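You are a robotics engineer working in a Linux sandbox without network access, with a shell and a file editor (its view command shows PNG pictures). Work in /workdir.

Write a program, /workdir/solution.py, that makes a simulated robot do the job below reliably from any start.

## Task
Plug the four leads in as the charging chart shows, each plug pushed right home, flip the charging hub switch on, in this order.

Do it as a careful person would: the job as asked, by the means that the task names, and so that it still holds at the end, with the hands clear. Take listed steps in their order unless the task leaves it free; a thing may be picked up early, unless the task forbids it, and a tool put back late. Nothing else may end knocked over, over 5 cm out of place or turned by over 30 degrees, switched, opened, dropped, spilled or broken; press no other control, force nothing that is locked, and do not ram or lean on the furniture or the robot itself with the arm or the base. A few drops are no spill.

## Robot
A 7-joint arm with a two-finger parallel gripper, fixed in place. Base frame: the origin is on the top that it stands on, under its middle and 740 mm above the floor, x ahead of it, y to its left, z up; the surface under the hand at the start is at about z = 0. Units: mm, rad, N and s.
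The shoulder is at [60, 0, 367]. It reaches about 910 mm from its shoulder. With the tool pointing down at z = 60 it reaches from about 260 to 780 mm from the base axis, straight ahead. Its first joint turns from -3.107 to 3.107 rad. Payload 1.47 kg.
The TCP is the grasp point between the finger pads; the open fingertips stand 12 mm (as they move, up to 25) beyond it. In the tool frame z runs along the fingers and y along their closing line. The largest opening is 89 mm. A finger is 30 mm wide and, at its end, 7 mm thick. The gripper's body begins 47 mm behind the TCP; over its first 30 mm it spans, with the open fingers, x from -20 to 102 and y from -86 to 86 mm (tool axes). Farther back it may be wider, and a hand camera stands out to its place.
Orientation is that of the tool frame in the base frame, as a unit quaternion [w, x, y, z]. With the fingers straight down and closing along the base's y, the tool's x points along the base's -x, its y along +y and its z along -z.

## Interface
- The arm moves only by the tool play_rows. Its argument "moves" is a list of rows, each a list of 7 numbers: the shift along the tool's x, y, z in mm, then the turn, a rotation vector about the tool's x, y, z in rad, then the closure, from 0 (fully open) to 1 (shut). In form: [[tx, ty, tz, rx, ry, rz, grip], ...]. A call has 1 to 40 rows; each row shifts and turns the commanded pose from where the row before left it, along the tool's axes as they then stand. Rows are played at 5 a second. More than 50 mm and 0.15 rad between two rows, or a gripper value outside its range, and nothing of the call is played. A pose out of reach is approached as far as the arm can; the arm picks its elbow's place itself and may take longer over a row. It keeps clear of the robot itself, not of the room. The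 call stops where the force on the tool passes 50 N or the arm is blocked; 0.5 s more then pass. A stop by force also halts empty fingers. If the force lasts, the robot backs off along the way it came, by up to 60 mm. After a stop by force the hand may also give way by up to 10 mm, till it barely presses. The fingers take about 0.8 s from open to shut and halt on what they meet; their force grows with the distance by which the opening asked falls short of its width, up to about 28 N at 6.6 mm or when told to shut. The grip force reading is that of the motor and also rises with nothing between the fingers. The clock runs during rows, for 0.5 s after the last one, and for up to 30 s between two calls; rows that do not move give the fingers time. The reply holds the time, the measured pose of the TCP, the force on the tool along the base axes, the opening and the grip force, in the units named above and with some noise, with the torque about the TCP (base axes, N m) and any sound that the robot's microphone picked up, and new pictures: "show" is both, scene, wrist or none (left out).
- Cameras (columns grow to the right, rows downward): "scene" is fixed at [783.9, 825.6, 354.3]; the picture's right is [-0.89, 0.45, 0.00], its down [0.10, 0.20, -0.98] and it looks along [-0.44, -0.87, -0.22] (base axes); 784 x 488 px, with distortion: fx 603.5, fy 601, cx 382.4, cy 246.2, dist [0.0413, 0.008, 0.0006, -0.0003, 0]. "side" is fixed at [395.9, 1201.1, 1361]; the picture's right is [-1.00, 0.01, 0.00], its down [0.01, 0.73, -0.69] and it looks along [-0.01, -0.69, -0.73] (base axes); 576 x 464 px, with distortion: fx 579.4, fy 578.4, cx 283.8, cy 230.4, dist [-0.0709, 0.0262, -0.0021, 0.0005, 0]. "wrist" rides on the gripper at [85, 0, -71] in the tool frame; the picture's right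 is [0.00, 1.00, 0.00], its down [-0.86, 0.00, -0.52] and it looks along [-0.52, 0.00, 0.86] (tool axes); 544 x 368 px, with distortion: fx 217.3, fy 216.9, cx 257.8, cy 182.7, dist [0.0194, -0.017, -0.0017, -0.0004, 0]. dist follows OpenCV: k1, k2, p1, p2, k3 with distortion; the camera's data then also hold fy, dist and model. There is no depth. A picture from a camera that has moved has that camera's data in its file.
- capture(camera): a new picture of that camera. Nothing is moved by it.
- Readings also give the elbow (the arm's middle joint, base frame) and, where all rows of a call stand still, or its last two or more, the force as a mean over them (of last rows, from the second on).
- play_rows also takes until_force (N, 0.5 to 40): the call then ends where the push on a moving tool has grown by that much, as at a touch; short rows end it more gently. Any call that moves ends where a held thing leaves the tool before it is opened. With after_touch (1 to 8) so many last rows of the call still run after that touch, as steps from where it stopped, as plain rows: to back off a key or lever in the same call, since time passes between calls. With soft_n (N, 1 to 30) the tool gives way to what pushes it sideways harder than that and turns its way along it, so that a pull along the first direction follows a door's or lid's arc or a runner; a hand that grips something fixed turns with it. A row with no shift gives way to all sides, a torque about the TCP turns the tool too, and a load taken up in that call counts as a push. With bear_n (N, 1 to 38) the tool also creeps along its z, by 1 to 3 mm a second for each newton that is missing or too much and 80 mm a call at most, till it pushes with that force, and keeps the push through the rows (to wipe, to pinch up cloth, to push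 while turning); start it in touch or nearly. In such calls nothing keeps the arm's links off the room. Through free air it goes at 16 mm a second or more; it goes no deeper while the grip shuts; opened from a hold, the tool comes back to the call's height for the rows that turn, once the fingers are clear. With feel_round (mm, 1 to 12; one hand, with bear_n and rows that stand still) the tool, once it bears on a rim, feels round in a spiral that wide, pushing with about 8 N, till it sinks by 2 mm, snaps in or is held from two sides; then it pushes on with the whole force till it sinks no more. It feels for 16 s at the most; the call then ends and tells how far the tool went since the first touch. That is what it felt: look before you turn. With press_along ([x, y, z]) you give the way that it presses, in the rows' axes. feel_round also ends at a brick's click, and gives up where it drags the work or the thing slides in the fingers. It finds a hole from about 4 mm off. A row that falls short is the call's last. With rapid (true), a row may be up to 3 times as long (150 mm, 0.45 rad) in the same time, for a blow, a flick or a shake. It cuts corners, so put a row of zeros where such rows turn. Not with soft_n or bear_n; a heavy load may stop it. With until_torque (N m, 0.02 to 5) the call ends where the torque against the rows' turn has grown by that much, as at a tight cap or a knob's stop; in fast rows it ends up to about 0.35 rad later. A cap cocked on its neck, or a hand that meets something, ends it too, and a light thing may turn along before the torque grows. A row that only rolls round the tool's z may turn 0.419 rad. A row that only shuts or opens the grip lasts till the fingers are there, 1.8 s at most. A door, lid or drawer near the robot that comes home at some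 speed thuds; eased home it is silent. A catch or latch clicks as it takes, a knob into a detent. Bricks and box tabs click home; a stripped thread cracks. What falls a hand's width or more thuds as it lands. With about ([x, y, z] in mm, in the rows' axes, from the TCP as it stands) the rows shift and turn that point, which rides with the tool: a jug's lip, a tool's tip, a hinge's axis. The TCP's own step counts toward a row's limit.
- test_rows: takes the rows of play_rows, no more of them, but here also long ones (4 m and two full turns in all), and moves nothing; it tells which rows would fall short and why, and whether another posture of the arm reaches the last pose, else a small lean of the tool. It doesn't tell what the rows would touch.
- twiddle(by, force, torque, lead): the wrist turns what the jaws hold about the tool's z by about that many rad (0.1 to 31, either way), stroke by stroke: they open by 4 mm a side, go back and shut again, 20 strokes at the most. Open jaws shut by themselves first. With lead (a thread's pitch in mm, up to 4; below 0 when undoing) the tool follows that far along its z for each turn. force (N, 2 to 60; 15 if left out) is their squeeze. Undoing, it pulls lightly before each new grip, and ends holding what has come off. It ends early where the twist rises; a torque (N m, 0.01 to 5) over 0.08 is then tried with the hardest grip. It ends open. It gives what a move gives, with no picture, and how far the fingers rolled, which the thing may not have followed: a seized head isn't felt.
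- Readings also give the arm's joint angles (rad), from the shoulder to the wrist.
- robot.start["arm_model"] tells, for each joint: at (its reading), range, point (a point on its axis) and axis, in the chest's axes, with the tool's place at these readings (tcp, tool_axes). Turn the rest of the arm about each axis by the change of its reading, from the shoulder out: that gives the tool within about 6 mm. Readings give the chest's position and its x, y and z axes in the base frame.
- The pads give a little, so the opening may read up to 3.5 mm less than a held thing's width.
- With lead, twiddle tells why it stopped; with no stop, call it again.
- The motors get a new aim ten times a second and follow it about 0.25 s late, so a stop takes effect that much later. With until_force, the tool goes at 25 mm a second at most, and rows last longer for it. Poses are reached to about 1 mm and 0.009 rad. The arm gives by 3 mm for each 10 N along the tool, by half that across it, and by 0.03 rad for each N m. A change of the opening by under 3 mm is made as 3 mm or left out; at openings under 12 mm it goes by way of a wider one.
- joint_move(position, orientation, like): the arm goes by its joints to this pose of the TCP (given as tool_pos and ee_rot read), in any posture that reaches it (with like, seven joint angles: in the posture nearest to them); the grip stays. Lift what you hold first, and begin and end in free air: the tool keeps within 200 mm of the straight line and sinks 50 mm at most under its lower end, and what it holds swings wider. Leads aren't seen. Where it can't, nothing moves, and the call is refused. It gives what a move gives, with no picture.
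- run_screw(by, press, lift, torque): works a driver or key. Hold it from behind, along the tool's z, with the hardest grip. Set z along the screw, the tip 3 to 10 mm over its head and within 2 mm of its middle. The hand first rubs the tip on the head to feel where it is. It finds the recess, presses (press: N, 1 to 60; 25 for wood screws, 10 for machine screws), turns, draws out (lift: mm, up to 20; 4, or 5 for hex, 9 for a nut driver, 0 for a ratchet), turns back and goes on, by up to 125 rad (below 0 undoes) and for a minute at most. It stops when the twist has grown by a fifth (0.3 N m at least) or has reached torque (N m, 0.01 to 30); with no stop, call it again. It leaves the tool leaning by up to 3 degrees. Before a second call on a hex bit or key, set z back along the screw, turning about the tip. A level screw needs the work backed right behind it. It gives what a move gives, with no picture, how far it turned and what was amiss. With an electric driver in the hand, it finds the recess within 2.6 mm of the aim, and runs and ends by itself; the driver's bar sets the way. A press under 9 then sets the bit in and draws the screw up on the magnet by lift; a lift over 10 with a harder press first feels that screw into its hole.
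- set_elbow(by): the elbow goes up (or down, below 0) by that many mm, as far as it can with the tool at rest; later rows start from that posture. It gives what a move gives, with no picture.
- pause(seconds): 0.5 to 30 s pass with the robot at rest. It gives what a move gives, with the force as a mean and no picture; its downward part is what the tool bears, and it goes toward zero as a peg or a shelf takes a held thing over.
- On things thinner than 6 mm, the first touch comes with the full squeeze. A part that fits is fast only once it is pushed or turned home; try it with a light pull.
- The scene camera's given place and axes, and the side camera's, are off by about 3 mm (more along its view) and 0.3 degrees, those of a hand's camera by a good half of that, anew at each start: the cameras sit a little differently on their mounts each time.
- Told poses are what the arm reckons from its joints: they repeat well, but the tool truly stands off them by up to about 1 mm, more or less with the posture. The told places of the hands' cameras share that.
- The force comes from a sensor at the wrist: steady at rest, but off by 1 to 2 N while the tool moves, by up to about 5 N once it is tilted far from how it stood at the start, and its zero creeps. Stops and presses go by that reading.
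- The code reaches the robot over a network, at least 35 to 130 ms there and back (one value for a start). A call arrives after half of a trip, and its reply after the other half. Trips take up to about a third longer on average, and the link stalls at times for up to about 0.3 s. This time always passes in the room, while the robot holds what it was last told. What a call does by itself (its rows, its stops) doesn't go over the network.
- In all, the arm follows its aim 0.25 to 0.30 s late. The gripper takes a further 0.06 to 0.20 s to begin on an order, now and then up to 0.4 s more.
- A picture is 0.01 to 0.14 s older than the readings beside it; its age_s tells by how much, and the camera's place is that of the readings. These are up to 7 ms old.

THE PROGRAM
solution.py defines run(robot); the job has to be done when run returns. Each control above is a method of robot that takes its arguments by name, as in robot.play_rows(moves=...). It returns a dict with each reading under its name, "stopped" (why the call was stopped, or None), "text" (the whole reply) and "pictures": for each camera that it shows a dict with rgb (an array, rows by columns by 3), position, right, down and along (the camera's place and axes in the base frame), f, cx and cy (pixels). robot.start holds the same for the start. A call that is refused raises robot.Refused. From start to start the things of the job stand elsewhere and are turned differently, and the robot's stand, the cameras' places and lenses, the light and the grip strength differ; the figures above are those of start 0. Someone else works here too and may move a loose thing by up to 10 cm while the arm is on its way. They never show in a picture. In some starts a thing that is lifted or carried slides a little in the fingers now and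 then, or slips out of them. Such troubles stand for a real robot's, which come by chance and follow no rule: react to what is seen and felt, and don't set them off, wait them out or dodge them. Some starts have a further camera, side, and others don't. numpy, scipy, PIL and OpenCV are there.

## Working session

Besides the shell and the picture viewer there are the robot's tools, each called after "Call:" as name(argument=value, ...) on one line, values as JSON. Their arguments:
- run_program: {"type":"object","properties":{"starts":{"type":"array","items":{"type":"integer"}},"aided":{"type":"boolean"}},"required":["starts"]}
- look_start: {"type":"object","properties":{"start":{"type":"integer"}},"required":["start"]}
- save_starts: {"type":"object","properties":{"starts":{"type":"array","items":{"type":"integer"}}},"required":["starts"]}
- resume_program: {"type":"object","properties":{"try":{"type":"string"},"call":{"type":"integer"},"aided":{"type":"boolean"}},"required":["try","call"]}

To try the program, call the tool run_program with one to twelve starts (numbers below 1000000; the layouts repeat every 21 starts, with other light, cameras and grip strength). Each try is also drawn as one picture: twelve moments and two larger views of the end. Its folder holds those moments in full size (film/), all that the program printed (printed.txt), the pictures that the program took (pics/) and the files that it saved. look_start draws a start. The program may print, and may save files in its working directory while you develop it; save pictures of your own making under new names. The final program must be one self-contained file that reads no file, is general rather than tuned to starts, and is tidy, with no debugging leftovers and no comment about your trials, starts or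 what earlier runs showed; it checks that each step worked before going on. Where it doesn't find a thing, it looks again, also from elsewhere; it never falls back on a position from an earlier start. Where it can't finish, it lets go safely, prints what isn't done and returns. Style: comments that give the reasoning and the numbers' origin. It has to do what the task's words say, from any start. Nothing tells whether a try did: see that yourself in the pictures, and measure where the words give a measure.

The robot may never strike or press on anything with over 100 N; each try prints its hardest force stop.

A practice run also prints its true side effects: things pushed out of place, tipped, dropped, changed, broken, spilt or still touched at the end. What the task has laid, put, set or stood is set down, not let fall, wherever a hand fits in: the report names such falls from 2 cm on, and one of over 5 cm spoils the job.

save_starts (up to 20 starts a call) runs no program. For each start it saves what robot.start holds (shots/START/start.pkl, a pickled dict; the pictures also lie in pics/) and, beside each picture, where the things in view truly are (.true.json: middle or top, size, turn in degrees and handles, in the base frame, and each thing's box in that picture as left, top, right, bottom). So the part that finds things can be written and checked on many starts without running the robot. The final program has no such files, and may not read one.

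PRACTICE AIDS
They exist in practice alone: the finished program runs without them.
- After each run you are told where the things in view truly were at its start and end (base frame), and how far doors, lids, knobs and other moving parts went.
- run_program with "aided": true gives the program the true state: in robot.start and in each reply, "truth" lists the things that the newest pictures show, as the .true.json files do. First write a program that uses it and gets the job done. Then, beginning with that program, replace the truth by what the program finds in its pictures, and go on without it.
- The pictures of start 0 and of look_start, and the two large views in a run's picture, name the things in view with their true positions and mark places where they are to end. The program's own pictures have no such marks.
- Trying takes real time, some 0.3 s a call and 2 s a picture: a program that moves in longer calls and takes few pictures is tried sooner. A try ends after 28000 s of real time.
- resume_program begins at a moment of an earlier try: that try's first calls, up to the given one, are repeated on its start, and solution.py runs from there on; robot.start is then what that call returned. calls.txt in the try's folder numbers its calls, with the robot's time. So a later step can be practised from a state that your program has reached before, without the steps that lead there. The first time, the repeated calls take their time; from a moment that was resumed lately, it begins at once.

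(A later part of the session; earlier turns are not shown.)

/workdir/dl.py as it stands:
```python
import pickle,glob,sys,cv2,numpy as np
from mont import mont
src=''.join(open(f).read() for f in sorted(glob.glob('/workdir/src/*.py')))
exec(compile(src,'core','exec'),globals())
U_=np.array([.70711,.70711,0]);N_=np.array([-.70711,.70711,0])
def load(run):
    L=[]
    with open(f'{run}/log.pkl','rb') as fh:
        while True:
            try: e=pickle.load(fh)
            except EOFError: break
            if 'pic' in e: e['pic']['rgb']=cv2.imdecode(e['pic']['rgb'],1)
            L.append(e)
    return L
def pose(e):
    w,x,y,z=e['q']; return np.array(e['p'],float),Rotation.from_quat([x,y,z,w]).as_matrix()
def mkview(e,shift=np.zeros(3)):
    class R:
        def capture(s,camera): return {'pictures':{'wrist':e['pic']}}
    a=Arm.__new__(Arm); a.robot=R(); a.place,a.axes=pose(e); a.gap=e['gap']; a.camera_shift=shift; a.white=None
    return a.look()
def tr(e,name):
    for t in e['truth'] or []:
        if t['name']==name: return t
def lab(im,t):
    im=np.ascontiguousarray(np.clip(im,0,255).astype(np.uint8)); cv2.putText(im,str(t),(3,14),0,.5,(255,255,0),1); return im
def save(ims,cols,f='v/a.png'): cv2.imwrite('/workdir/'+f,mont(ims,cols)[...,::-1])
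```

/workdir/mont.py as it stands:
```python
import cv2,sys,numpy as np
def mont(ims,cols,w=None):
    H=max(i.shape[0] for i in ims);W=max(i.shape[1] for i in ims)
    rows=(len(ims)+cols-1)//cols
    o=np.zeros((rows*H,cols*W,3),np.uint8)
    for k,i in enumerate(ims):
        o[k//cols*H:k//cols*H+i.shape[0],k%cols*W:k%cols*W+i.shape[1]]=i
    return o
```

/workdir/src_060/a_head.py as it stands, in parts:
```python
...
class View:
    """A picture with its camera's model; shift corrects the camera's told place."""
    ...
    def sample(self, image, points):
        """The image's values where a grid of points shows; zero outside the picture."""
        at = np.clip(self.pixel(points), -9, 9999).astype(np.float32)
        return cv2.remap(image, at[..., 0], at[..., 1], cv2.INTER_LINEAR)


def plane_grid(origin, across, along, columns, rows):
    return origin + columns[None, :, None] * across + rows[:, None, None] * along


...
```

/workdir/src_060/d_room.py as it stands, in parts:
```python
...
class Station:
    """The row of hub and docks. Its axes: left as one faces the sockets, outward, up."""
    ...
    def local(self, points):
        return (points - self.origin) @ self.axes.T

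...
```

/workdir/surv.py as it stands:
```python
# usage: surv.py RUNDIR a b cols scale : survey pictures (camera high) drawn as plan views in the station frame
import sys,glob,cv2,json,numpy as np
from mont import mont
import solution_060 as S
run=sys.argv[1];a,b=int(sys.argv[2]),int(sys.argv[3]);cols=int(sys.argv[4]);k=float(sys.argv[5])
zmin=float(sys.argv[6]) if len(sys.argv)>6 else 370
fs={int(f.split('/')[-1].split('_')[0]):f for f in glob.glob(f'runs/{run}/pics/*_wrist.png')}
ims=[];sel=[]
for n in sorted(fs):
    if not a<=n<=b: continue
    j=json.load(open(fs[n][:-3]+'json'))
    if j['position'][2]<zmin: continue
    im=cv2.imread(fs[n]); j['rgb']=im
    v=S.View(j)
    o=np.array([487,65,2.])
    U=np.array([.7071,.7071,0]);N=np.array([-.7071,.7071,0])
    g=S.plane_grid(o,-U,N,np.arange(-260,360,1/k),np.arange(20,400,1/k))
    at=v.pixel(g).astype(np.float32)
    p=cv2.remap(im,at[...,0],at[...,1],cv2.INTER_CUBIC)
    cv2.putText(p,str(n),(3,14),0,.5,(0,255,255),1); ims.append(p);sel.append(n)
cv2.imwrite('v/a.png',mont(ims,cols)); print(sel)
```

Call:
run_program(starts=[356,377,398,419,440,461,482,503,524,545], aided=true)

```text
start 356: the program ran to its end; ended at 797 s after 598 calls; force stops 0; side effects: none; picture: runs/061_start356/film.png
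truly, at the start (base frame, mm): teal lead middle [550.0, 387.0, 2.0]; teal wide plug middle [506.0, 265.0, 5.0], turned 170.0 degrees; teal round plug middle [549.0, 257.0, 6.0], turned 170.0 degrees; orange lead middle [191.0, 167.0, 3.0]; orange wide plug middle [261.0, 276.0, 5.0], turned -42.0 degrees; orange narrow plug middle [292.0, 246.0, 5.0], turned -46.0 degrees; purple lead middle [420.0, 406.0, 2.0]; purple wide plug middle [322.0, 321.0, 5.0], turned 141.0 degrees; purple round plug middle [356.0, 293.0, 6.0], turned 141.0 degrees; red lead middle [255.0, 135.0, 3.0]; red wide plug middle [380.0, 178.0, 5.0], turned -75.0 degrees; red narrow plug middle [382.0, 134.0, 5.0], turned -82.0 degrees; charging hub switch middle [487.0, 65.0, 56.0], turned to -0.0 degrees (shut 0.0, open 20.0)
truly, at the end (base frame, mm): teal lead middle [544.0, 344.0, 13.0]; teal wide plug middle [500.0, 165.0, 30.0], turned -136.0 degrees; teal round plug middle [722.0, 388.0, 30.0], turned -134.0 degrees; orange lead middle [550.0, 334.0, 19.0]; orange wide plug middle [528.0, 194.0, 30.0], turned -136.0 degrees; orange narrow plug middle [643.0, 311.0, 32.0], turned -134.0 degrees; purple lead middle [363.0, 152.0, 15.0]; purple wide plug middle [442.0, 109.0, 30.0], turned -134.0 degrees; purple round plug middle [327.0, -7.0, 30.0], turned -139.0 degrees; red lead middle [319.0, 102.0, 12.0]; red wide plug middle [471.0, 137.0, 30.0], turned -136.0 degrees; red narrow plug middle [247.0, -85.0, 29.0], turned -135.0 degrees; charging hub switch middle [486.0, 65.0, 56.0], turned to 20.0 degrees (shut 0.0, open 20.0); charging chart middle [660.0, -23.0, 133.0], turned -135.0 degrees
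truly, parts that move: charging hub switch turns from 0 (shut) to 20 (open) degrees: -0 at the start, -0 to 20 on the way, 20 at the end
True [] 3

start 377: the program ran to its end; ended at 1191 s after 969 calls; force stops 0; side effects: none; picture: runs/061_start377/film.png
truly, at the start (base frame, mm): teal lead middle [550.0, 387.0, 2.0]; teal wide plug middle [506.0, 265.0, 5.0], turned 170.0 degrees; teal round plug middle [549.0, 257.0, 6.0], turned 170.0 degrees; orange lead middle [191.0, 167.0, 3.0]; orange wide plug middle [261.0, 276.0, 5.0], turned -42.0 degrees; orange narrow plug middle [292.0, 246.0, 5.0], turned -46.0 degrees; purple lead middle [420.0, 406.0, 2.0]; purple wide plug middle [322.0, 321.0, 5.0], turned 141.0 degrees; purple round plug middle [356.0, 293.0, 6.0], turned 141.0 degrees; red lead middle [255.0, 136.0, 3.0]; red wide plug middle [380.0, 178.0, 5.0], turned -75.0 degrees; red narrow plug middle [382.0, 134.0, 5.0], turned -82.0 degrees; charging hub switch middle [487.0, 65.0, 56.0], turned to -0.0 degrees (shut 0.0, open 20.0)
truly, at the end (base frame, mm): teal lead middle [538.0, 336.0, 13.0]; teal wide plug middle [500.0, 165.0, 30.0], turned -135.0 degrees; teal round plug middle [722.0, 388.0, 30.0], turned -135.0 degrees; orange lead middle [384.0, 146.0, 11.0]; orange wide plug middle [528.0, 194.0, 30.0], turned 45.0 degrees; orange narrow plug middle [383.0, 106.0, 5.0], turned 114.0 degrees; purple lead middle [311.0, 130.0, 17.0]; purple wide plug middle [443.0, 109.0, 30.0], turned -136.0 degrees; purple round plug middle [326.0, -8.0, 30.0], turned -135.0 degrees; red lead middle [325.0, 53.0, 13.0]; red wide plug middle [470.0, 136.0, 30.0], turned -131.0 degrees; red narrow plug middle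 [249.0, -82.0, 30.0], turned -145.0 degrees; charging hub switch middle [487.0, 65.0, 56.0], turned to -0.0 degrees (shut 0.0, open 20.0); charging chart middle [660.0, -23.0, 133.0], turned -135.0 degrees
truly, parts that move: charging hub switch turns from 0 (shut) to 20 (open) degrees: -0 at the start, -0 to -0 on the way, -0 at the end
False ['baby'] 14

start 398: the program ran to its end; ended at 814 s after 609 calls; force stops 0; side effects: none; picture: runs/061_start398/film.png
truly, at the start (base frame, mm): teal lead middle [550.0, 387.0, 2.0]; teal wide plug middle [506.0, 265.0, 5.0], turned 170.0 degrees; teal round plug middle [549.0, 257.0, 6.0], turned 170.0 degrees; orange lead middle [191.0, 167.0, 3.0]; orange wide plug middle [261.0, 276.0, 5.0], turned -42.0 degrees; orange narrow plug middle [292.0, 246.0, 5.0], turned -46.0 degrees; purple lead middle [420.0, 406.0, 2.0]; purple wide plug middle [322.0, 321.0, 5.0], turned 141.0 degrees; purple round plug middle [356.0, 293.0, 6.0], turned 141.0 degrees; red lead middle [255.0, 136.0, 3.0]; red wide plug middle [380.0, 178.0, 5.0], turned -75.0 degrees; red narrow plug middle [382.0, 134.0, 5.0], turned -82.0 degrees; charging hub switch middle [487.0, 65.0, 56.0], turned to -0.0 degrees (shut 0.0, open 20.0); charging chart middle [660.0, -23.0, 133.0], turned -135.0 degrees
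truly, at the end (base frame, mm): teal lead middle [544.0, 344.0, 11.0]; teal wide plug middle [499.0, 166.0, 30.0], turned -137.0 degrees; teal round plug middle [722.0, 388.0, 30.0], turned -134.0 degrees; orange lead middle [551.0, 335.0, 17.0]; orange wide plug middle [528.0, 194.0, 30.0], turned -136.0 degrees; orange narrow plug middle [644.0, 311.0, 31.0], turned -135.0 degrees; purple lead middle [341.0, 149.0, 18.0]; purple wide plug middle [443.0, 109.0, 30.0], turned -135.0 degrees; purple round plug middle [326.0, -7.0, 30.0], turned -137.0 degrees; red lead middle [316.0, 103.0, 20.0]; red wide plug middle [471.0, 137.0, 30.0], turned -135.0 degrees; red narrow plug middle [247.0, -85.0, 29.0], turned -135.0 degrees; charging hub switch middle [486.0, 65.0, 56.0], turned to 20.0 degrees (shut 0.0, open 20.0); charging chart middle [660.0, -23.0, 133.0], turned -135.0 degrees
truly, parts that move: charging hub switch turns from 0 (shut) to 20 (open) degrees: -0 at the start, -0 to 20 on the way, 20 at the end
True [] 5

start 419: the program ran to its end; ended at 625 s after 495 calls; force stops 0; side effects: none; picture: runs/061_start419/film.png
truly, at the start (base frame, mm): teal lead middle [550.0, 387.0, 2.0]; teal wide plug middle [506.0, 265.0, 5.0], turned 170.0 degrees; teal round plug middle [549.0, 257.0, 6.0], turned 170.0 degrees; orange lead middle [191.0, 167.0, 3.0]; orange wide plug middle [261.0, 276.0, 5.0], turned -42.0 degrees; orange narrow plug middle [292.0, 246.0, 5.0], turned -46.0 degrees; purple lead middle [420.0, 406.0, 2.0]; purple wide plug middle [322.0, 321.0, 5.0], turned 141.0 degrees; purple round plug middle [356.0, 293.0, 6.0], turned 141.0 degrees; red lead middle [255.0, 136.0, 3.0]; red wide plug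 middle [380.0, 178.0, 5.0], turned -75.0 degrees; red narrow plug middle [382.0, 134.0, 5.0], turned -82.0 degrees; charging hub switch middle [487.0, 65.0, 56.0], turned to -0.0 degrees (shut 0.0, open 20.0)
truly, at the end (base frame, mm): teal lead middle [544.0, 344.0, 13.0]; teal wide plug middle [499.0, 165.0, 30.0], turned -135.0 degrees; teal round plug middle [722.0, 388.0, 30.0], turned -135.0 degrees; orange lead middle [520.0, 331.0, 15.0]; orange wide plug middle [528.0, 194.0, 30.0], turned -135.0 degrees; orange narrow plug middle [644.0, 311.0, 30.0], turned -135.0 degrees; purple lead middle [308.0, 129.0, 15.0]; purple wide plug middle [442.0, 108.0, 30.0], turned -133.0 degrees; purple round plug middle [326.0, -8.0, 30.0], turned -135.0 degrees; red lead middle [292.0, 94.0, 13.0]; red wide plug middle [471.0, 137.0, 30.0], turned -134.0 degrees; red narrow plug middle [248.0, -85.0, 30.0], turned -135.0 degrees; charging hub switch middle [486.0, 65.0, 56.0], turned to 20.0 degrees (shut 0.0, open 20.0); charging chart middle [660.0, -23.0, 133.0], turned -135.0 degrees
truly, parts that move: charging hub switch turns from 0 (shut) to 20 (open) degrees: -0 at the start, -0 to 20 on the way, 20 at the end
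True [] 1

start 440: the program ran to its end; ended at 1233 s after 1015 calls; force stops 0; side effects: none; picture: runs/061_start440/film.png
truly, at the start (base frame, mm): teal lead middle [550.0, 387.0, 2.0]; teal wide plug middle [506.0, 265.0, 5.0], turned 170.0 degrees; teal round plug middle [549.0, 257.0, 6.0], turned 170.0 degrees; orange lead middle [191.0, 167.0, 3.0]; orange wide plug middle [261.0, 276.0, 5.0], turned -42.0 degrees; orange narrow plug middle [292.0, 246.0, 5.0], turned -46.0 degrees; purple lead middle [420.0, 406.0, 2.0]; purple wide plug middle [322.0, 321.0, 5.0], turned 141.0 degrees; purple round plug middle [356.0, 293.0, 6.0], turned 141.0 degrees; red lead middle [255.0, 136.0, 3.0]; red wide plug middle [380.0, 178.0, 5.0], turned -75.0 degrees; red narrow plug middle [382.0, 134.0, 5.0], turned -82.0 degrees; charging hub switch middle [487.0, 65.0, 56.0], turned to -0.0 degrees (shut 0.0, open 20.0)
truly, at the end (base frame, mm): teal lead middle [545.0, 344.0, 12.0]; teal wide plug middle [500.0, 166.0, 30.0], turned -136.0 degrees; teal round plug middle [722.0, 388.0, 30.0], turned -134.0 degrees; orange lead middle [496.0, 227.0, 37.0]; orange wide plug middle [527.0, 193.0, 30.0], turned -132.0 degrees; orange narrow plug middle [643.0, 311.0, 30.0], turned -134.0 degrees; purple lead middle [314.0, 43.0, 14.0]; purple wide plug middle [442.0, 108.0, 30.0], turned -131.0 degrees; purple round plug middle [326.0, -8.0, 30.0], turned -135.0 degrees; red lead middle [346.0, 80.0, 36.0]; red wide plug middle [470.0, 136.0, 29.0], turned -131.0 degrees; red narrow plug middle [248.0, -84.0, 30.0], turned -139.0 degrees; charging hub switch middle [486.0, 65.0, 56.0], turned to 20.0 degrees (shut 0.0, open 20.0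); charging chart middle [660.0, -23.0, 133.0], turned -135.0 degrees
truly, parts that move: charging hub switch turns from 0 (shut) to 20 (open) degrees: -0 at the start, -0 to 20 on the way, 20 at the end
True [] 16

start 461: the program ran to its end; ended at 770 s after 563 calls; force stops 0; side effects: none; picture: runs/061_start461/film.png
truly, at the start (base frame, mm): teal lead middle [550.0, 387.0, 2.0]; teal wide plug middle [506.0, 265.0, 5.0], turned 170.0 degrees; teal round plug middle [549.0, 257.0, 6.0], turned 170.0 degrees; orange lead middle [191.0, 167.0, 3.0]; orange wide plug middle [261.0, 276.0, 5.0], turned -42.0 degrees; orange narrow plug middle [292.0, 246.0, 5.0], turned -46.0 degrees; purple lead middle [420.0, 406.0, 2.0]; purple wide plug middle [322.0, 321.0, 5.0], turned 141.0 degrees; purple round plug middle [356.0, 293.0, 6.0], turned 141.0 degrees; red lead middle [255.0, 135.0, 3.0]; red wide plug middle [380.0, 178.0, 5.0], turned -75.0 degrees; red narrow plug middle [382.0, 134.0, 5.0], turned -82.0 degrees; charging hub switch middle [487.0, 65.0, 56.0], turned to -0.0 degrees (shut 0.0, open 20.0)
truly, at the end (base frame, mm): teal lead middle [543.0, 344.0, 12.0]; teal wide plug middle [500.0, 166.0, 30.0], turned -136.0 degrees; teal round plug middle [721.0, 388.0, 30.0], turned -134.0 degrees; orange lead middle [494.0, 330.0, 17.0]; orange wide plug middle [528.0, 194.0, 30.0], turned -136.0 degrees; orange narrow plug middle [644.0, 311.0, 30.0], turned 44.0 degrees; purple lead middle [351.0, 145.0, 17.0]; purple wide plug middle [443.0, 109.0, 30.0], turned -136.0 degrees; purple round plug middle [327.0, -7.0, 30.0], turned -138.0 degrees; red lead middle [326.0, 86.0, 25.0]; red wide plug middle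 [471.0, 137.0, 30.0], turned -134.0 degrees; red narrow plug middle [248.0, -85.0, 30.0], turned -136.0 degrees; charging hub switch middle [486.0, 65.0, 56.0], turned to 20.0 degrees (shut 0.0, open 20.0); charging chart middle [660.0, -23.0, 133.0], turned -135.0 degrees
truly, parts that move: charging hub switch turns from 0 (shut) to 20 (open) degrees: -0 at the start, -0 to 20 on the way, 20 at the end
True [] 5

start 482: the program ran to its end; ended at 860 s after 637 calls; force stops 0; side effects: none; picture: runs/061_start482/film.png
truly, at the start (base frame, mm): teal lead middle [550.0, 387.0, 2.0]; teal wide plug middle [506.0, 265.0, 5.0], turned 170.0 degrees; teal round plug middle [549.0, 257.0, 6.0], turned 170.0 degrees; orange lead middle [191.0, 167.0, 3.0]; orange wide plug middle [261.0, 276.0, 5.0], turned -42.0 degrees; orange narrow plug middle [292.0, 246.0, 5.0], turned -46.0 degrees; purple lead middle [420.0, 406.0, 2.0]; purple wide plug middle [322.0, 321.0, 5.0], turned 141.0 degrees; purple round plug middle [356.0, 293.0, 6.0], turned 141.0 degrees; red lead middle [255.0, 135.0, 3.0]; red wide plug middle [380.0, 178.0, 5.0], turned -75.0 degrees; red narrow plug middle [382.0, 134.0, 5.0], turned -82.0 degrees; charging hub switch middle [487.0, 65.0, 56.0], turned to -0.0 degrees (shut 0.0, open 20.0)
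truly, at the end (base frame, mm): teal lead middle [545.0, 345.0, 13.0]; teal wide plug middle [500.0, 166.0, 30.0], turned -136.0 degrees; teal round plug middle [722.0, 388.0, 30.0], turned -134.0 degrees; orange lead middle [603.0, 321.0, 17.0]; orange wide plug middle [528.0, 195.0, 30.0], turned -139.0 degrees; orange narrow plug middle [644.0, 311.0, 30.0], turned -135.0 degrees; purple lead middle [371.0, 150.0, 20.0]; purple wide plug middle [443.0, 109.0, 30.0], turned -135.0 degrees; purple round plug middle [327.0, -7.0, 30.0], turned -138.0 degrees; red lead middle [312.0, 101.0, 13.0]; red wide plug middle [471.0, 137.0, 30.0], turned -135.0 degrees; red narrow plug middle [247.0, -84.0, 30.0], turned -135.0 degrees; charging hub switch middle [486.0, 65.0, 56.0], turned to 20.0 degrees (shut 0.0, open 20.0); charging chart middle [660.0, -23.0, 133.0], turned -135.0 degrees
truly, parts that move: charging hub switch turns from 0 (shut) to 20 (open) degrees: -0 at the start, -0 to 20 on the way, 20 at the end
True [] 3

start 503: the program ran to its end; ended at 831 s after 658 calls; force stops 0; side effects: none; picture: runs/061_start503/film.png
truly, at the start (base frame, mm): teal lead middle [550.0, 387.0, 2.0]; teal wide plug middle [506.0, 265.0, 5.0], turned 170.0 degrees; teal round plug middle [549.0, 257.0, 6.0], turned 170.0 degrees; orange lead middle [191.0, 167.0, 3.0]; orange wide plug middle [261.0, 276.0, 5.0], turned -42.0 degrees; orange narrow plug middle [292.0, 246.0, 5.0], turned -46.0 degrees; purple lead middle [420.0, 406.0, 2.0]; purple wide plug middle [322.0, 321.0, 5.0], turned 141.0 degrees; purple round plug middle [356.0, 293.0, 6.0], turned 141.0 degrees; red lead middle [255.0, 136.0, 3.0]; red wide plug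 middle [380.0, 178.0, 5.0], turned -75.0 degrees; red narrow plug middle [382.0, 134.0, 5.0], turned -82.0 degrees; charging hub switch middle [487.0, 65.0, 56.0], turned to -0.0 degrees (shut 0.0, open 20.0); charging chart middle [660.0, -23.0, 133.0], turned -135.0 degrees
truly, at the end (base frame, mm): teal lead middle [551.0, 346.0, 13.0]; teal wide plug middle [500.0, 166.0, 30.0], turned -138.0 degrees; teal round plug middle [722.0, 388.0, 30.0], turned -134.0 degrees; orange lead middle [592.0, 323.0, 13.0]; orange wide plug middle [528.0, 194.0, 30.0], turned -135.0 degrees; orange narrow plug middle [643.0, 311.0, 30.0], turned -135.0 degrees; purple lead middle [310.0, 111.0, 17.0]; purple wide plug middle [442.0, 109.0, 30.0], turned -133.0 degrees; purple round plug middle [327.0, -8.0, 30.0], turned -136.0 degrees; red lead middle [335.0, 94.0, 21.0]; red wide plug middle [471.0, 137.0, 30.0], turned -135.0 degrees; red narrow plug middle [248.0, -84.0, 30.0], turned -137.0 degrees; charging hub switch middle [486.0, 65.0, 56.0], turned to 20.0 degrees (shut 0.0, open 20.0); charging chart middle [660.0, -23.0, 133.0], turned -135.0 degrees
truly, parts that move: charging hub switch turns from 0 (shut) to 20 (open) degrees: -0 at the start, -0 to 20 on the way, 20 at the end
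True [] 6

start 524: the program ran to its end; ended at 1227 s after 920 calls; force stops 0; side effects: none; picture: runs/061_start524/film.png
truly, at the start (base frame, mm): teal lead middle [550.0, 387.0, 2.0]; teal wide plug middle [506.0, 265.0, 5.0], turned 170.0 degrees; teal round plug middle [549.0, 257.0, 6.0], turned 170.0 degrees; orange lead middle [191.0, 167.0, 3.0]; orange wide plug middle [261.0, 276.0, 5.0], turned -42.0 degrees; orange narrow plug middle [292.0, 246.0, 5.0], turned -46.0 degrees; purple lead middle [420.0, 406.0, 2.0]; purple wide plug middle [322.0, 321.0, 5.0], turned 141.0 degrees; purple round plug middle [356.0, 293.0, 6.0], turned 141.0 degrees; red lead middle [255.0, 136.0, 3.0]; red wide plug middle [380.0, 178.0, 5.0], turned -75.0 degrees; red narrow plug middle [382.0, 134.0, 5.0], turned -82.0 degrees; charging hub switch middle [487.0, 65.0, 56.0], turned to -0.0 degrees (shut 0.0, open 20.0); charging chart middle [660.0, -23.0, 133.0], turned -135.0 degrees
truly, at the end (base frame, mm): teal lead middle [547.0, 344.0, 13.0]; teal wide plug middle [500.0, 165.0, 30.0], turned -135.0 degrees; teal round plug middle [722.0, 388.0, 30.0], turned -134.0 degrees; orange lead middle [599.0, 317.0, 13.0]; orange wide plug middle [528.0, 194.0, 30.0], turned -138.0 degrees; orange narrow plug middle [643.0, 311.0, 32.0], turned -135.0 degrees; purple lead middle [308.0, 115.0, 15.0]; purple wide plug middle [441.0, 108.0, 30.0], turned -131.0 degrees; purple round plug middle [327.0, -8.0, 30.0], turned -137.0 degrees; red lead middle [295.0, 93.0, 15.0]; red wide plug middle [470.0, 137.0, 30.0], turned -132.0 degrees; red narrow plug middle [248.0, -85.0, 29.0], turned -135.0 degrees; charging hub switch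 middle [486.0, 65.0, 56.0], turned to 20.0 degrees (shut 0.0, open 20.0); charging chart middle [660.0, -23.0, 133.0], turned -135.0 degrees
truly, parts that move: charging hub switch turns from 0 (shut) to 20 (open) degrees: -0 at the start, -0 to 20 on the way, 20 at the end
True [] 11

start 545: the program ran to its end; ended at 1132 s after 864 calls; force stops 0; side effects: none; picture: runs/061_start545/film.png
truly, at the start (base frame, mm): teal lead middle [550.0, 387.0, 2.0]; teal wide plug middle [506.0, 265.0, 5.0], turned 170.0 degrees; teal round plug middle [549.0, 257.0, 6.0], turned 170.0 degrees; orange lead middle [191.0, 167.0, 3.0]; orange wide plug middle [261.0, 276.0, 5.0], turned -42.0 degrees; orange narrow plug middle [292.0, 246.0, 5.0], turned -46.0 degrees; purple lead middle [420.0, 406.0, 2.0]; purple wide plug middle [322.0, 321.0, 5.0], turned 141.0 degrees; purple round plug middle [356.0, 293.0, 6.0], turned 141.0 degrees; red lead middle [255.0, 136.0, 3.0]; red wide plug middle [380.0, 178.0, 5.0], turned -75.0 degrees; red narrow plug middle [382.0, 134.0, 5.0], turned -82.0 degrees; charging hub switch middle [487.0, 65.0, 56.0], turned to -0.0 degrees (shut 0.0, open 20.0)
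truly, at the end (base frame, mm): teal lead middle [544.0, 344.0, 13.0]; teal wide plug middle [500.0, 165.0, 30.0], turned -136.0 degrees; teal round plug middle [722.0, 388.0, 30.0], turned -134.0 degrees; orange lead middle [598.0, 316.0, 15.0]; orange wide plug middle [528.0, 194.0, 30.0], turned -135.0 degrees; orange narrow plug middle [644.0, 311.0, 30.0], turned -135.0 degrees; purple lead middle [316.0, 125.0, 13.0]; purple wide plug middle [443.0, 109.0, 30.0], turned -135.0 degrees; purple round plug middle [327.0, -8.0, 30.0], turned -136.0 degrees; red lead middle [296.0, 90.0, 14.0]; red wide plug middle [471.0, 137.0, 30.0], turned -134.0 degrees; red narrow plug middle [248.0, -85.0, 32.0], turned -135.0 degrees; charging hub switch middle [486.0, 65.0, 56.0], turned to 20.0 degrees (shut 0.0, open 20.0); charging chart middle [660.0, -23.0, 133.0], turned -135.0 degrees
truly, parts that move: charging hub switch turns from 0 (shut) to 20 (open) degrees: -0 at the start, -0 to 20 on the way, 20 at the end
True [] 8
```

```bash
cd /workdir; for s in 377 440; do echo == $s; grep -E "next|top <|lay out|lay down|TROUBLE|under|finish|draw out|no place|check" runs/061_start$s/dev.txt | cut -c1-110 | sed 's/ {.*//; s/| err.*//' | awk '{ $2=""; printf "%s;", $0 } /next/{print ""}' | cut -c1-330; done; python3 surv.py 061_start377 130 1000 4 0.6
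```

```text
== 377
19  next port2;
21  top <teal wide [96. 81.] yaw -100 mis 0.02;52  finish port2 True;57  next tooth;
59  top <teal round [117. 30.] yaw -55 mis 0.02;128  finish tooth True;134  next port3;
136  top <red wide [-55. 107.] yaw 15 mis 0.02;166  finish port3 True;171  next face;
173  top <red narrow [-47. 29.] yaw 24 mis 0.03;176  lay out 8.284157 14 21.0;185  lay down [36.6 87.7 0.0] 0.68 0.0 103;193  next face;
195  top <red narrow [19. 94.] yaw 43 mis 0.02;254  finish face True;261  next port1;
265  top <orange wide [-128. 212.] yaw 81 mis 0.03;316  finish port1 False;334  finish port1 False;345  TROUBLE the fingers did not get round the plug;349  pic 43 check;349  check port1 -31.55 -0.45 0.28 0.55 0.0;351  pic 44 check;351  check port1 -31.72 -1.82 0.29 -0.36 0.0;353  pic 45 check;353  check port1 -31.92 -2.95 0.3 3.
357  top <orange wide [57. 55.] yaw -4 mis 0.06;411  finish port1 False;425  finish port1 False;435  TROUBLE the fingers did not get round the plug;437  pic 52 check;437  check port1 -31.99 0.25 0.28 0.47 0.0;439  pic 53 check;439  check port1 -32.4 -3.01 0.28 1.65 0.0;441  pic 54 check;441  check port1 -30.99 -2.81 0.3 5.62 0.0
445  top <orange wide [58. 55.] yaw -10 mis 0.05;448  lay out 1.9004745 17 21.0;457  lay down [64.8 26.6 0.0] 1.0 0.0 103;471  next baby;
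473  top <orange narrow [99. 87.] yaw 18 mis 0.28;476  lay out 18.546217 4 94.85;483  draw out;486  lay down [-64.6 27.0 0.0] -0.35 0.0 83;494  next baby;
496  top <orange narrow [-26. 110.] yaw -14 mis 0.10;504  lay out 0.0 14 21.0;513  lay down [63.8 63.4 0.0] 1.29 0.0 193;521  next baby;
523  top <orange narrow [ 37. 176.] yaw 44 mis 0.11;545  lay out 0.0 14 21.0;571  lay down [63.4 -63.8 0.0] 0.08 0.7 193;579  next baby;
581  top <orange narrow [ 67. 102.] yaw 21 mis 0.09;587  lay out 10.37 14 1.09;597  lay down [90.0 -0.3 0.0] 0.45 -0.7 193;605  next port1;
607  top <orange wide [105. 90.] yaw 36 mis 0.07;670  finish port1 False;690  finish port1 False;700  TROUBLE the fingers did not get round the plug;702  pic 84 check;702  check port1 -31.66 -0.32 0.28 0.52 0.0;704  pic 85 check;704  check port1 -32.23 -2.5 0.29 -0.62 0.0;706  pic 86 check;706  check port1 -31.17 -2.22 0.29 4.66
721  top <orange wide [87. 61.] yaw -3 mis 0.12;724  lay out 9.63 17 27.0;733  lay down [83.3 34.2 0.0] 0.84 0.0 193;741  next baby;
743  top <orange narrow [-107. 59.] yaw 22 mis 0.22;749  under 113 [-204.2 91.0 1.5];749  TROUBLE the hand does not fit at the plug;751  next port1;
754  top <orange wide [134. 106.] yaw 24 mis 0.05;782  finish port1 True;787  next port4;
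789  top <purple wide [ 5. 250.] yaw -129 mis 0.02;821  finish port4 True;826  next night;
828  top <purple round [-79. 166.] yaw 177 mis 0.02;837  under 93 [-8.3 124.8 1.5];837  lay out 25.844166 4 105.22;847  lay down [-141.0 141.9 0.0] 1.37 0.0 123;855  next night;
859  top <purple round [-89. 164.] yaw -178 mis 0.03;867  under 103 [-6.7 116.6 1.5];867  lay out 31.81 4 126.04;876  lay down [-141.0 141.9 0.0] 1.38 0.0 143;884  next night;
888  top <purple round [-91. 163.] yaw -176 mis 0.02;897  under 103 [-6.8 114.0 1.5];897  lay out 35.33 4 138.17;908  TROUBLE the fingers caught nothing;910  next night;
914  top <purple round [-91. 164.] yaw -176 mis 0.02;942  finish night True;948  next baby;
950  top <orange narrow [-107. 57.] yaw 23 mis 0.19;956  under 113 [-205.1 89.0 1.5];956  TROUBLE the hand does not fit at the plug;958  next baby;
960  top <orange narrow [-108. 57.] yaw 23 mis 0.19;966  under 113 [-205.1 89.7 1.5];966  TROUBLE the hand does not fit at the plug;
== 440
19  next port2;
21  top <teal wide [94. 82.] yaw -100 mis 0.02;51  finish port2 True;56  next tooth;
58  top <teal round [116. 32.] yaw -56 mis 0.02;127  finish tooth True;133  next port3;
135  top <red wide [-56. 109.] yaw 15 mis 0.02;168  finish port3 True;173  next face;
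175  top <red narrow [-47. 28.] yaw 26 mis 0.03;178  lay out 9.813303 14 27.0;187  lay down [35.8 88.0 0.0] 0.65 0.0 103;195  next face;
198  top <red narrow [21. 99.] yaw 47 mis 0.02;252  finish face True;259  next port1;
264  top <orange wide [-128. 216.] yaw 80 mis 0.03;299  finish port1 True;304  next baby;
308  top <orange narrow [-98. 123.] yaw 109 mis 0.03;326  lay out 0.0 14 21.0;335  lay down [115.0 0.8 0.0] -0.83 0.0 183;344  next baby;
348  top <orange narrow [-60. 107.] yaw 79 mis 0.12 roll 90 dip 0 up 0.2;356  lay out 0.31 9 21.0;367  lay down [105.9 44.7 0.0] -0.27 0.7 173;377  next baby;
386  top <orange narrow [-194. 65.] yaw -128 mis 0.09 roll 90 dip 0 up 0.3;392  lay out 1.81 9 27.0;399  draw out;402  lay down [216.5 91.4 0.0] -2.65 0.0 103;410  pic 58 check;410  check port1 1.73 -0.18 0.04 -1.75 0.98;410  check port2 1.67 -0.36 0.04 -0.39 0.98;410  check port3 1.05 -0.38 0.02 2.03 0.97;413  pic 59 check;413 
443  top <orange narrow [ 53. 105.] yaw 19 mis 0.13;449  lay out 6.15 14 27.0;457  draw out;460  lay down [175.0 1.2 0.0] 0.17 0.0 103;468  next baby;
470  top <orange narrow [171. 134.] yaw 43 mis 0.10;527  finish baby True;535  next face;
537  top <red narrow [ 4. 155.] yaw -92 mis 0.29;545  lay out 34.61 4 118.67;552  draw out;555  lay down [-305.0 -2.1 0.0] 1.6 0.0 113;565  next face;
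567  top <red narrow [ -7. 154.] yaw -40 mis 0.20;573  lay out 11.77 14 32.0;580  draw out;583  lay down [-70.0 -0.5 0.0] -1.22 0.0 103;591  next face;
593  top <red narrow [-37. 185.] yaw -69 mis 0.04;599  lay out 79.81 14 27.0;608  lay down [-63.2 -64.1 0.0] -0.85 0.0 183;616  next face;
618  top <red narrow [-52. 158.] yaw -74 mis 0.05;624  lay out 13.91 14 6.0;634  lay down [-63.2 -64.1 0.0] -0.68 0.7 173;642  next port4;
644  top <purple wide [ 2. 251.] yaw -129 mis 0.02;675  finish port4 True;682  next night;
684  top <purple round [ 2. 214.] yaw -130 mis 0.08;690  lay out 24.467491 4 84.49;697  draw out;700  lay down [-281.0 -118.6 0.0] 0.59 0.0 123;708  next night;
710  top <purple round [-58. 182.] yaw 40 mis 0.02;716  lay out 3.81 11 27.0;723  draw out;726  lay down [49.2 49.8 0.0] 0.53 0.0 103;734  next night;
736  top <purple round [-61. 241.] yaw 53 mis 0.02;769  finish night True;775  next face;
777  top <red narrow [-63. 149.] yaw -86 mis 0.02;785  lay out 11.42 14 6.0;794  lay down [-82.9 -35.0 0.0] -0.62 -0.7 193;802  next face;
804  top <red narrow [-77. 180.] yaw -105 mis 0.05;810  under 173 [56.9 155.9 2.5];810  TROUBLE the hand does not fit at the plug;812  next face;
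814  top <red narrow [-77. 180.] yaw -104 mis 0.05;820  under 183 [59.7 146.5 2.5];820  TROUBLE the hand does not fit at the plug;822  next face;
824  top <red narrow [-77. 180.] yaw -104 mis 0.05;830  under 183 [61.0 146.5 2.5];830  TROUBLE the hand does not fit at the plug;832  next face;
834  top <red narrow [-77. 180.] yaw -104 mis 0.04;883  lay out 0.4 14 21.0;892  lay down [-63.2 -64.1 0.0] -0.39 0.0 183;900  next face;
902  top <red narrow [-92. 139.] yaw -91 mis 0.02;959  finish face True;965  pic 146 check;965  check port1 1.21 0.24 0.03 3.13 0.98;965  check port2 1.23 -0.01 0.03 -1.05 0.98;965  check port3 1.27 -0.3 0.02 4.54 0.97;965  check port4 1.04 0.13 0.04 2.88 0.98;968  pic 147 check;968  check baby 2.4 0.46 0.04 10.92 0.98;968  chec
[156, 198, 222, 294, 396, 488, 511, 513, 516, 518, 542, 570, 629, 656, 762, 764, 766, 768, 770, 772, 796, 806, 843, 883, 913, 942, 969]
```

View /workdir/v/a.png

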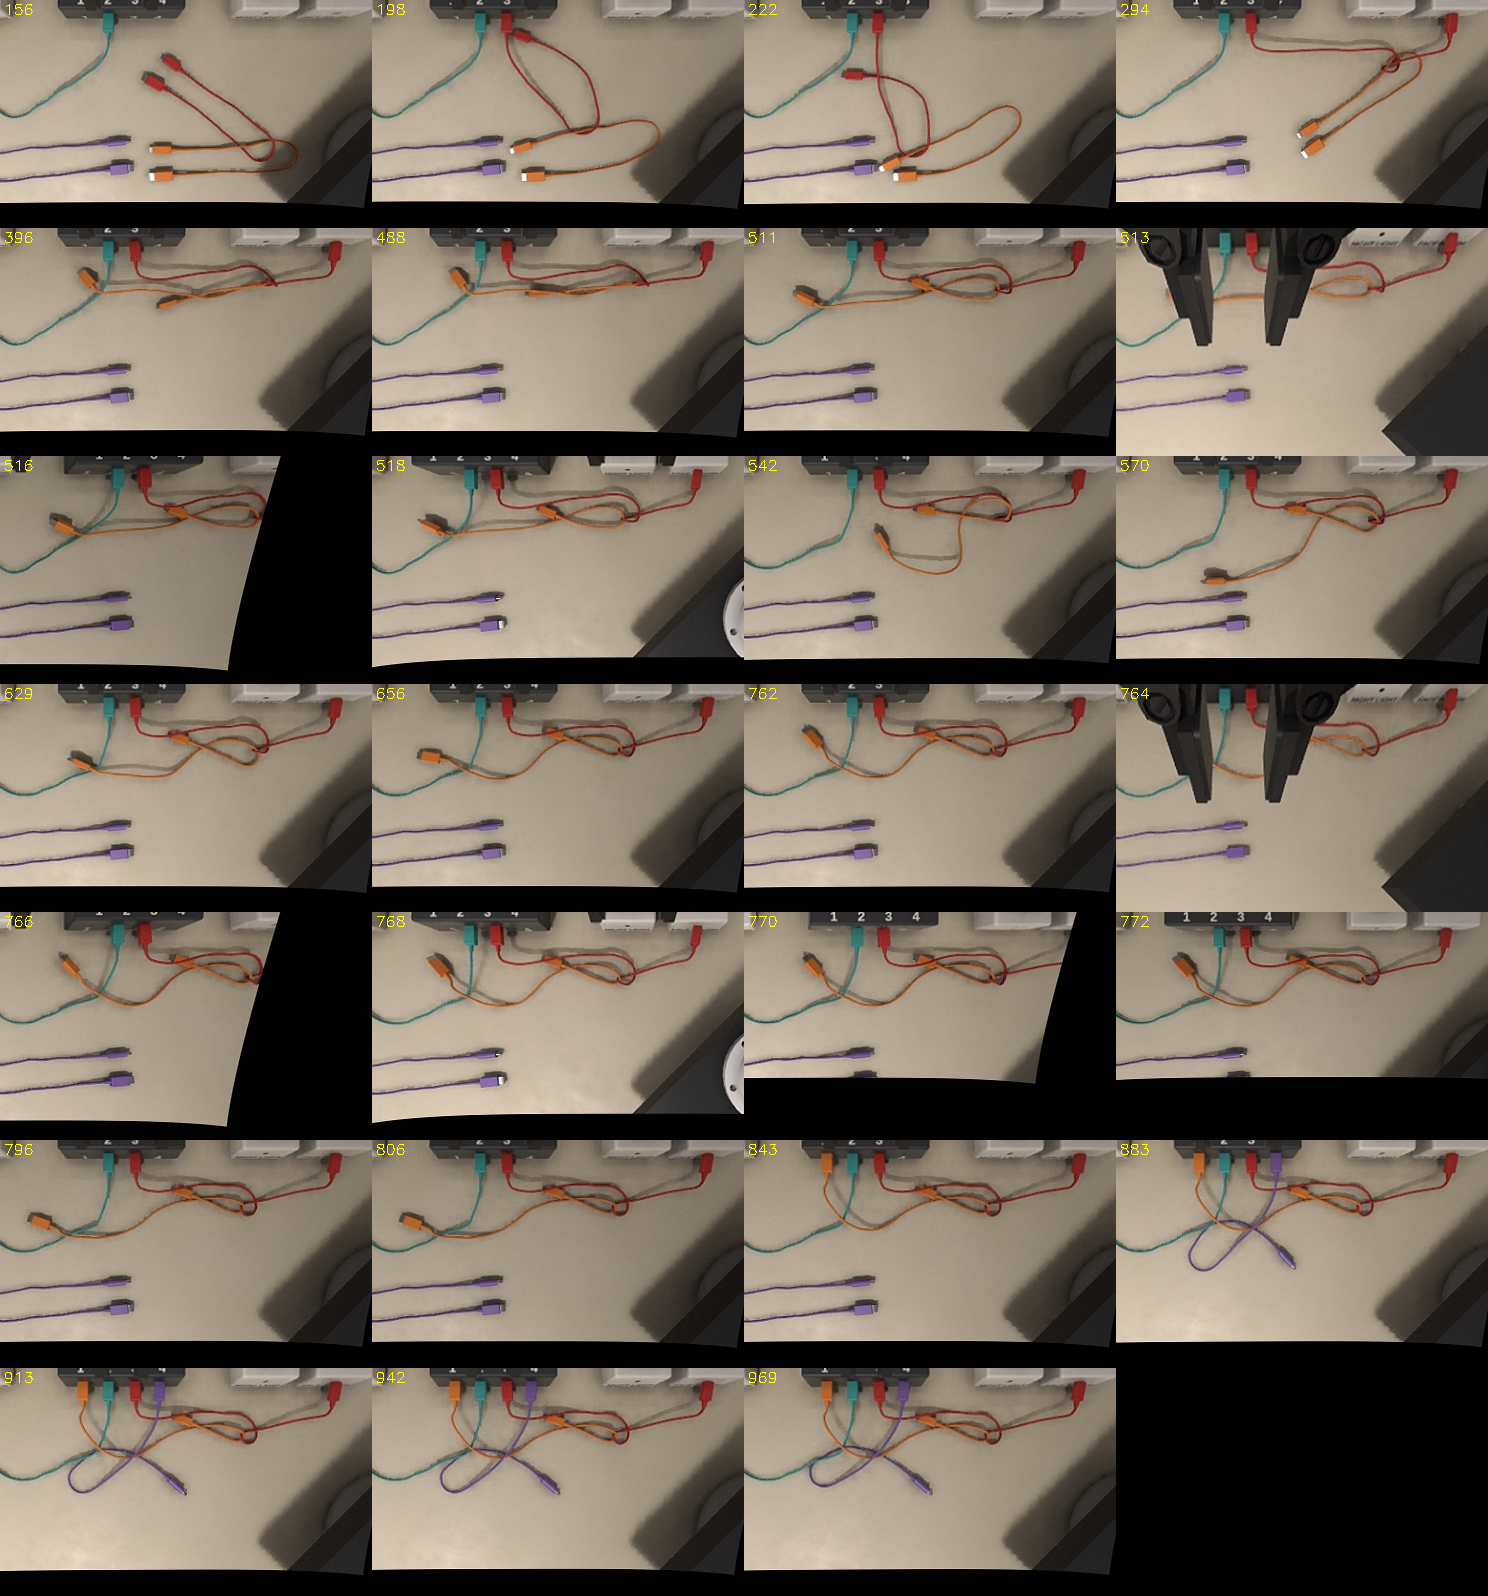

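```bash
cd /workdir; for s in 356 377 398 419 440 461 482 503 524 545; do echo -n "$s: "; awk '/next face/{n++} n>=1&&n<=2' runs/061_start$s/dev.txt | grep -E "top <|lay out|lay down|TROUBLE|under|draw out|no place|come free|finish face" | head -6 | sed 's/| err.*//; s/red narrow//; s/mis .*//' | awk '{ $1="";$2=""; printf "%s;", $0 }'; echo; done; python3 - <<'E'
from dl import *
L=load('runs/061_start377')
T=Station(np.array([486.5,65.,0])+60*U_+46*N_,-np.pi/4)
print(L[180].keys())
for i,e in enumerate(L[174:196],174):
    p,a=pose(e); print(i,e.get('name',e.get('call')),T.local(p).round(),e['gap'],np.round(e.get('f',e.get('force')),1),str(e.get('stopped'))[:60])
E
```

```text
356:   top < [-43. 26.] yaw 24;  lay out 9.811606 14 27.0;  draw out;  lay down [91.7 92.1 0.0] 0.77 0.0 103;  top < [ 5. 141.] yaw 69;  finish face True;
377:   top < [-47. 29.] yaw 24;  lay out 8.284157 14 21.0;  lay down [36.6 87.7 0.0] 0.68 0.0 103;  top < [19. 94.] yaw 43;  finish face True;  top <orange wide [-128. 212.] yaw 81;
398:   top < [-46. 29.] yaw 25;  lay out 9.538336 14 21.0;  draw out;  lay down [92.1 91.7 0.0] 0.74 0.0 103;  top < [ 9. 139.] yaw 68;  finish face True;
419:   top < [-44. 28.] yaw 26;  lay out 9.874647 14 27.0;  draw out;  lay down [91.7 92.1 0.0] 0.76 0.0 103;  top < [ 6. 144.] yaw 70;  finish face True;
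440:   top < [-47. 28.] yaw 26;  lay out 9.813303 14 27.0;  lay down [35.8 88.0 0.0] 0.65 0.0 103;  top < [21. 99.] yaw 47;  finish face True;  top <orange wide [-128. 216.] yaw 80;
461:   top < [-46. 26.] yaw 24;  lay out 10.561872 14 27.0;  draw out;  lay down [91.5 92.4 0.0] 0.78 0.0 103;  top < [ 6. 143.] yaw 69;  finish face True;
482:   top < [-45. 28.] yaw 26;  lay out 9.9349375 14 27.0;  draw out;  lay down [91.8 92.0 0.0] 0.75 0.0 103;  top < [ 5. 143.] yaw 70;  finish face True;
503:   top < [-46. 26.] yaw 22;  lay out 13.119812 14 27.0;  draw out;  lay down [91.9 92.0 0.0] 0.8 0.0 103;  top < [ 6. 144.] yaw 69;  finish face True;
524:   top < [-44. 26.] yaw 24;  lay out 18.460163 4 97.71;  draw out;  lay down [36.6 87.7 0.0] -0.66 0.0 83;  top < [-108. 57.] yaw -46;  lay out 0.0 9 21.0;
545:   top < [-44. 28.] yaw 25;  lay out 9.841954 14 27.0;  draw out;  lay down [91.9 92.0 0.0] 0.77 0.0 103;  top < [ 7. 145.] yaw 69;  finish face False;Traceback (most recent call last):
  File "<stdin>", line 4, in <module>
IndexError: list index out of range
```

```bash
cd /workdir; cat > sv2.py <<'E'
# plan views of the survey after the first lay-out of the FACE plug and after it is in
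from dl import *
import sys
ims=[]
for run in sys.argv[1:]:
    L=[e for e in load('runs/'+run) if 'pic' in e]
    lines=open(f'runs/{run}/dev.txt').read().splitlines()
    sel=[];last=None;n=0;after=False
    for l in lines:
        w=l.split()
        if len(w)>4 and w[2]=='pic' and w[4]=='survey': last=last if last is not None else int(w[3])
        if len(w)>3 and w[2]=='next':
            if w[3]=='face': n+=1
            if (w[3]=='face' and n==2) or (n and w[3]!='face' and not after): sel.append(last); after=w[3]!='face'
            last=None
    for i in sel[:2]:
        v=View(L[i]['pic']); k=.6
        g=plane_grid(np.array([487,65,2.]),-U_,N_,np.arange(-220,360,1/k),np.arange(20,380,1/k))
        ims.append(lab(v.sample(v.rgb,g),run[-3:]))
save(ims,4)
E
python3 sv2.py 061_start{356,377,398,419,440,461,482,503,524,545}
```

```text
(no output)
```

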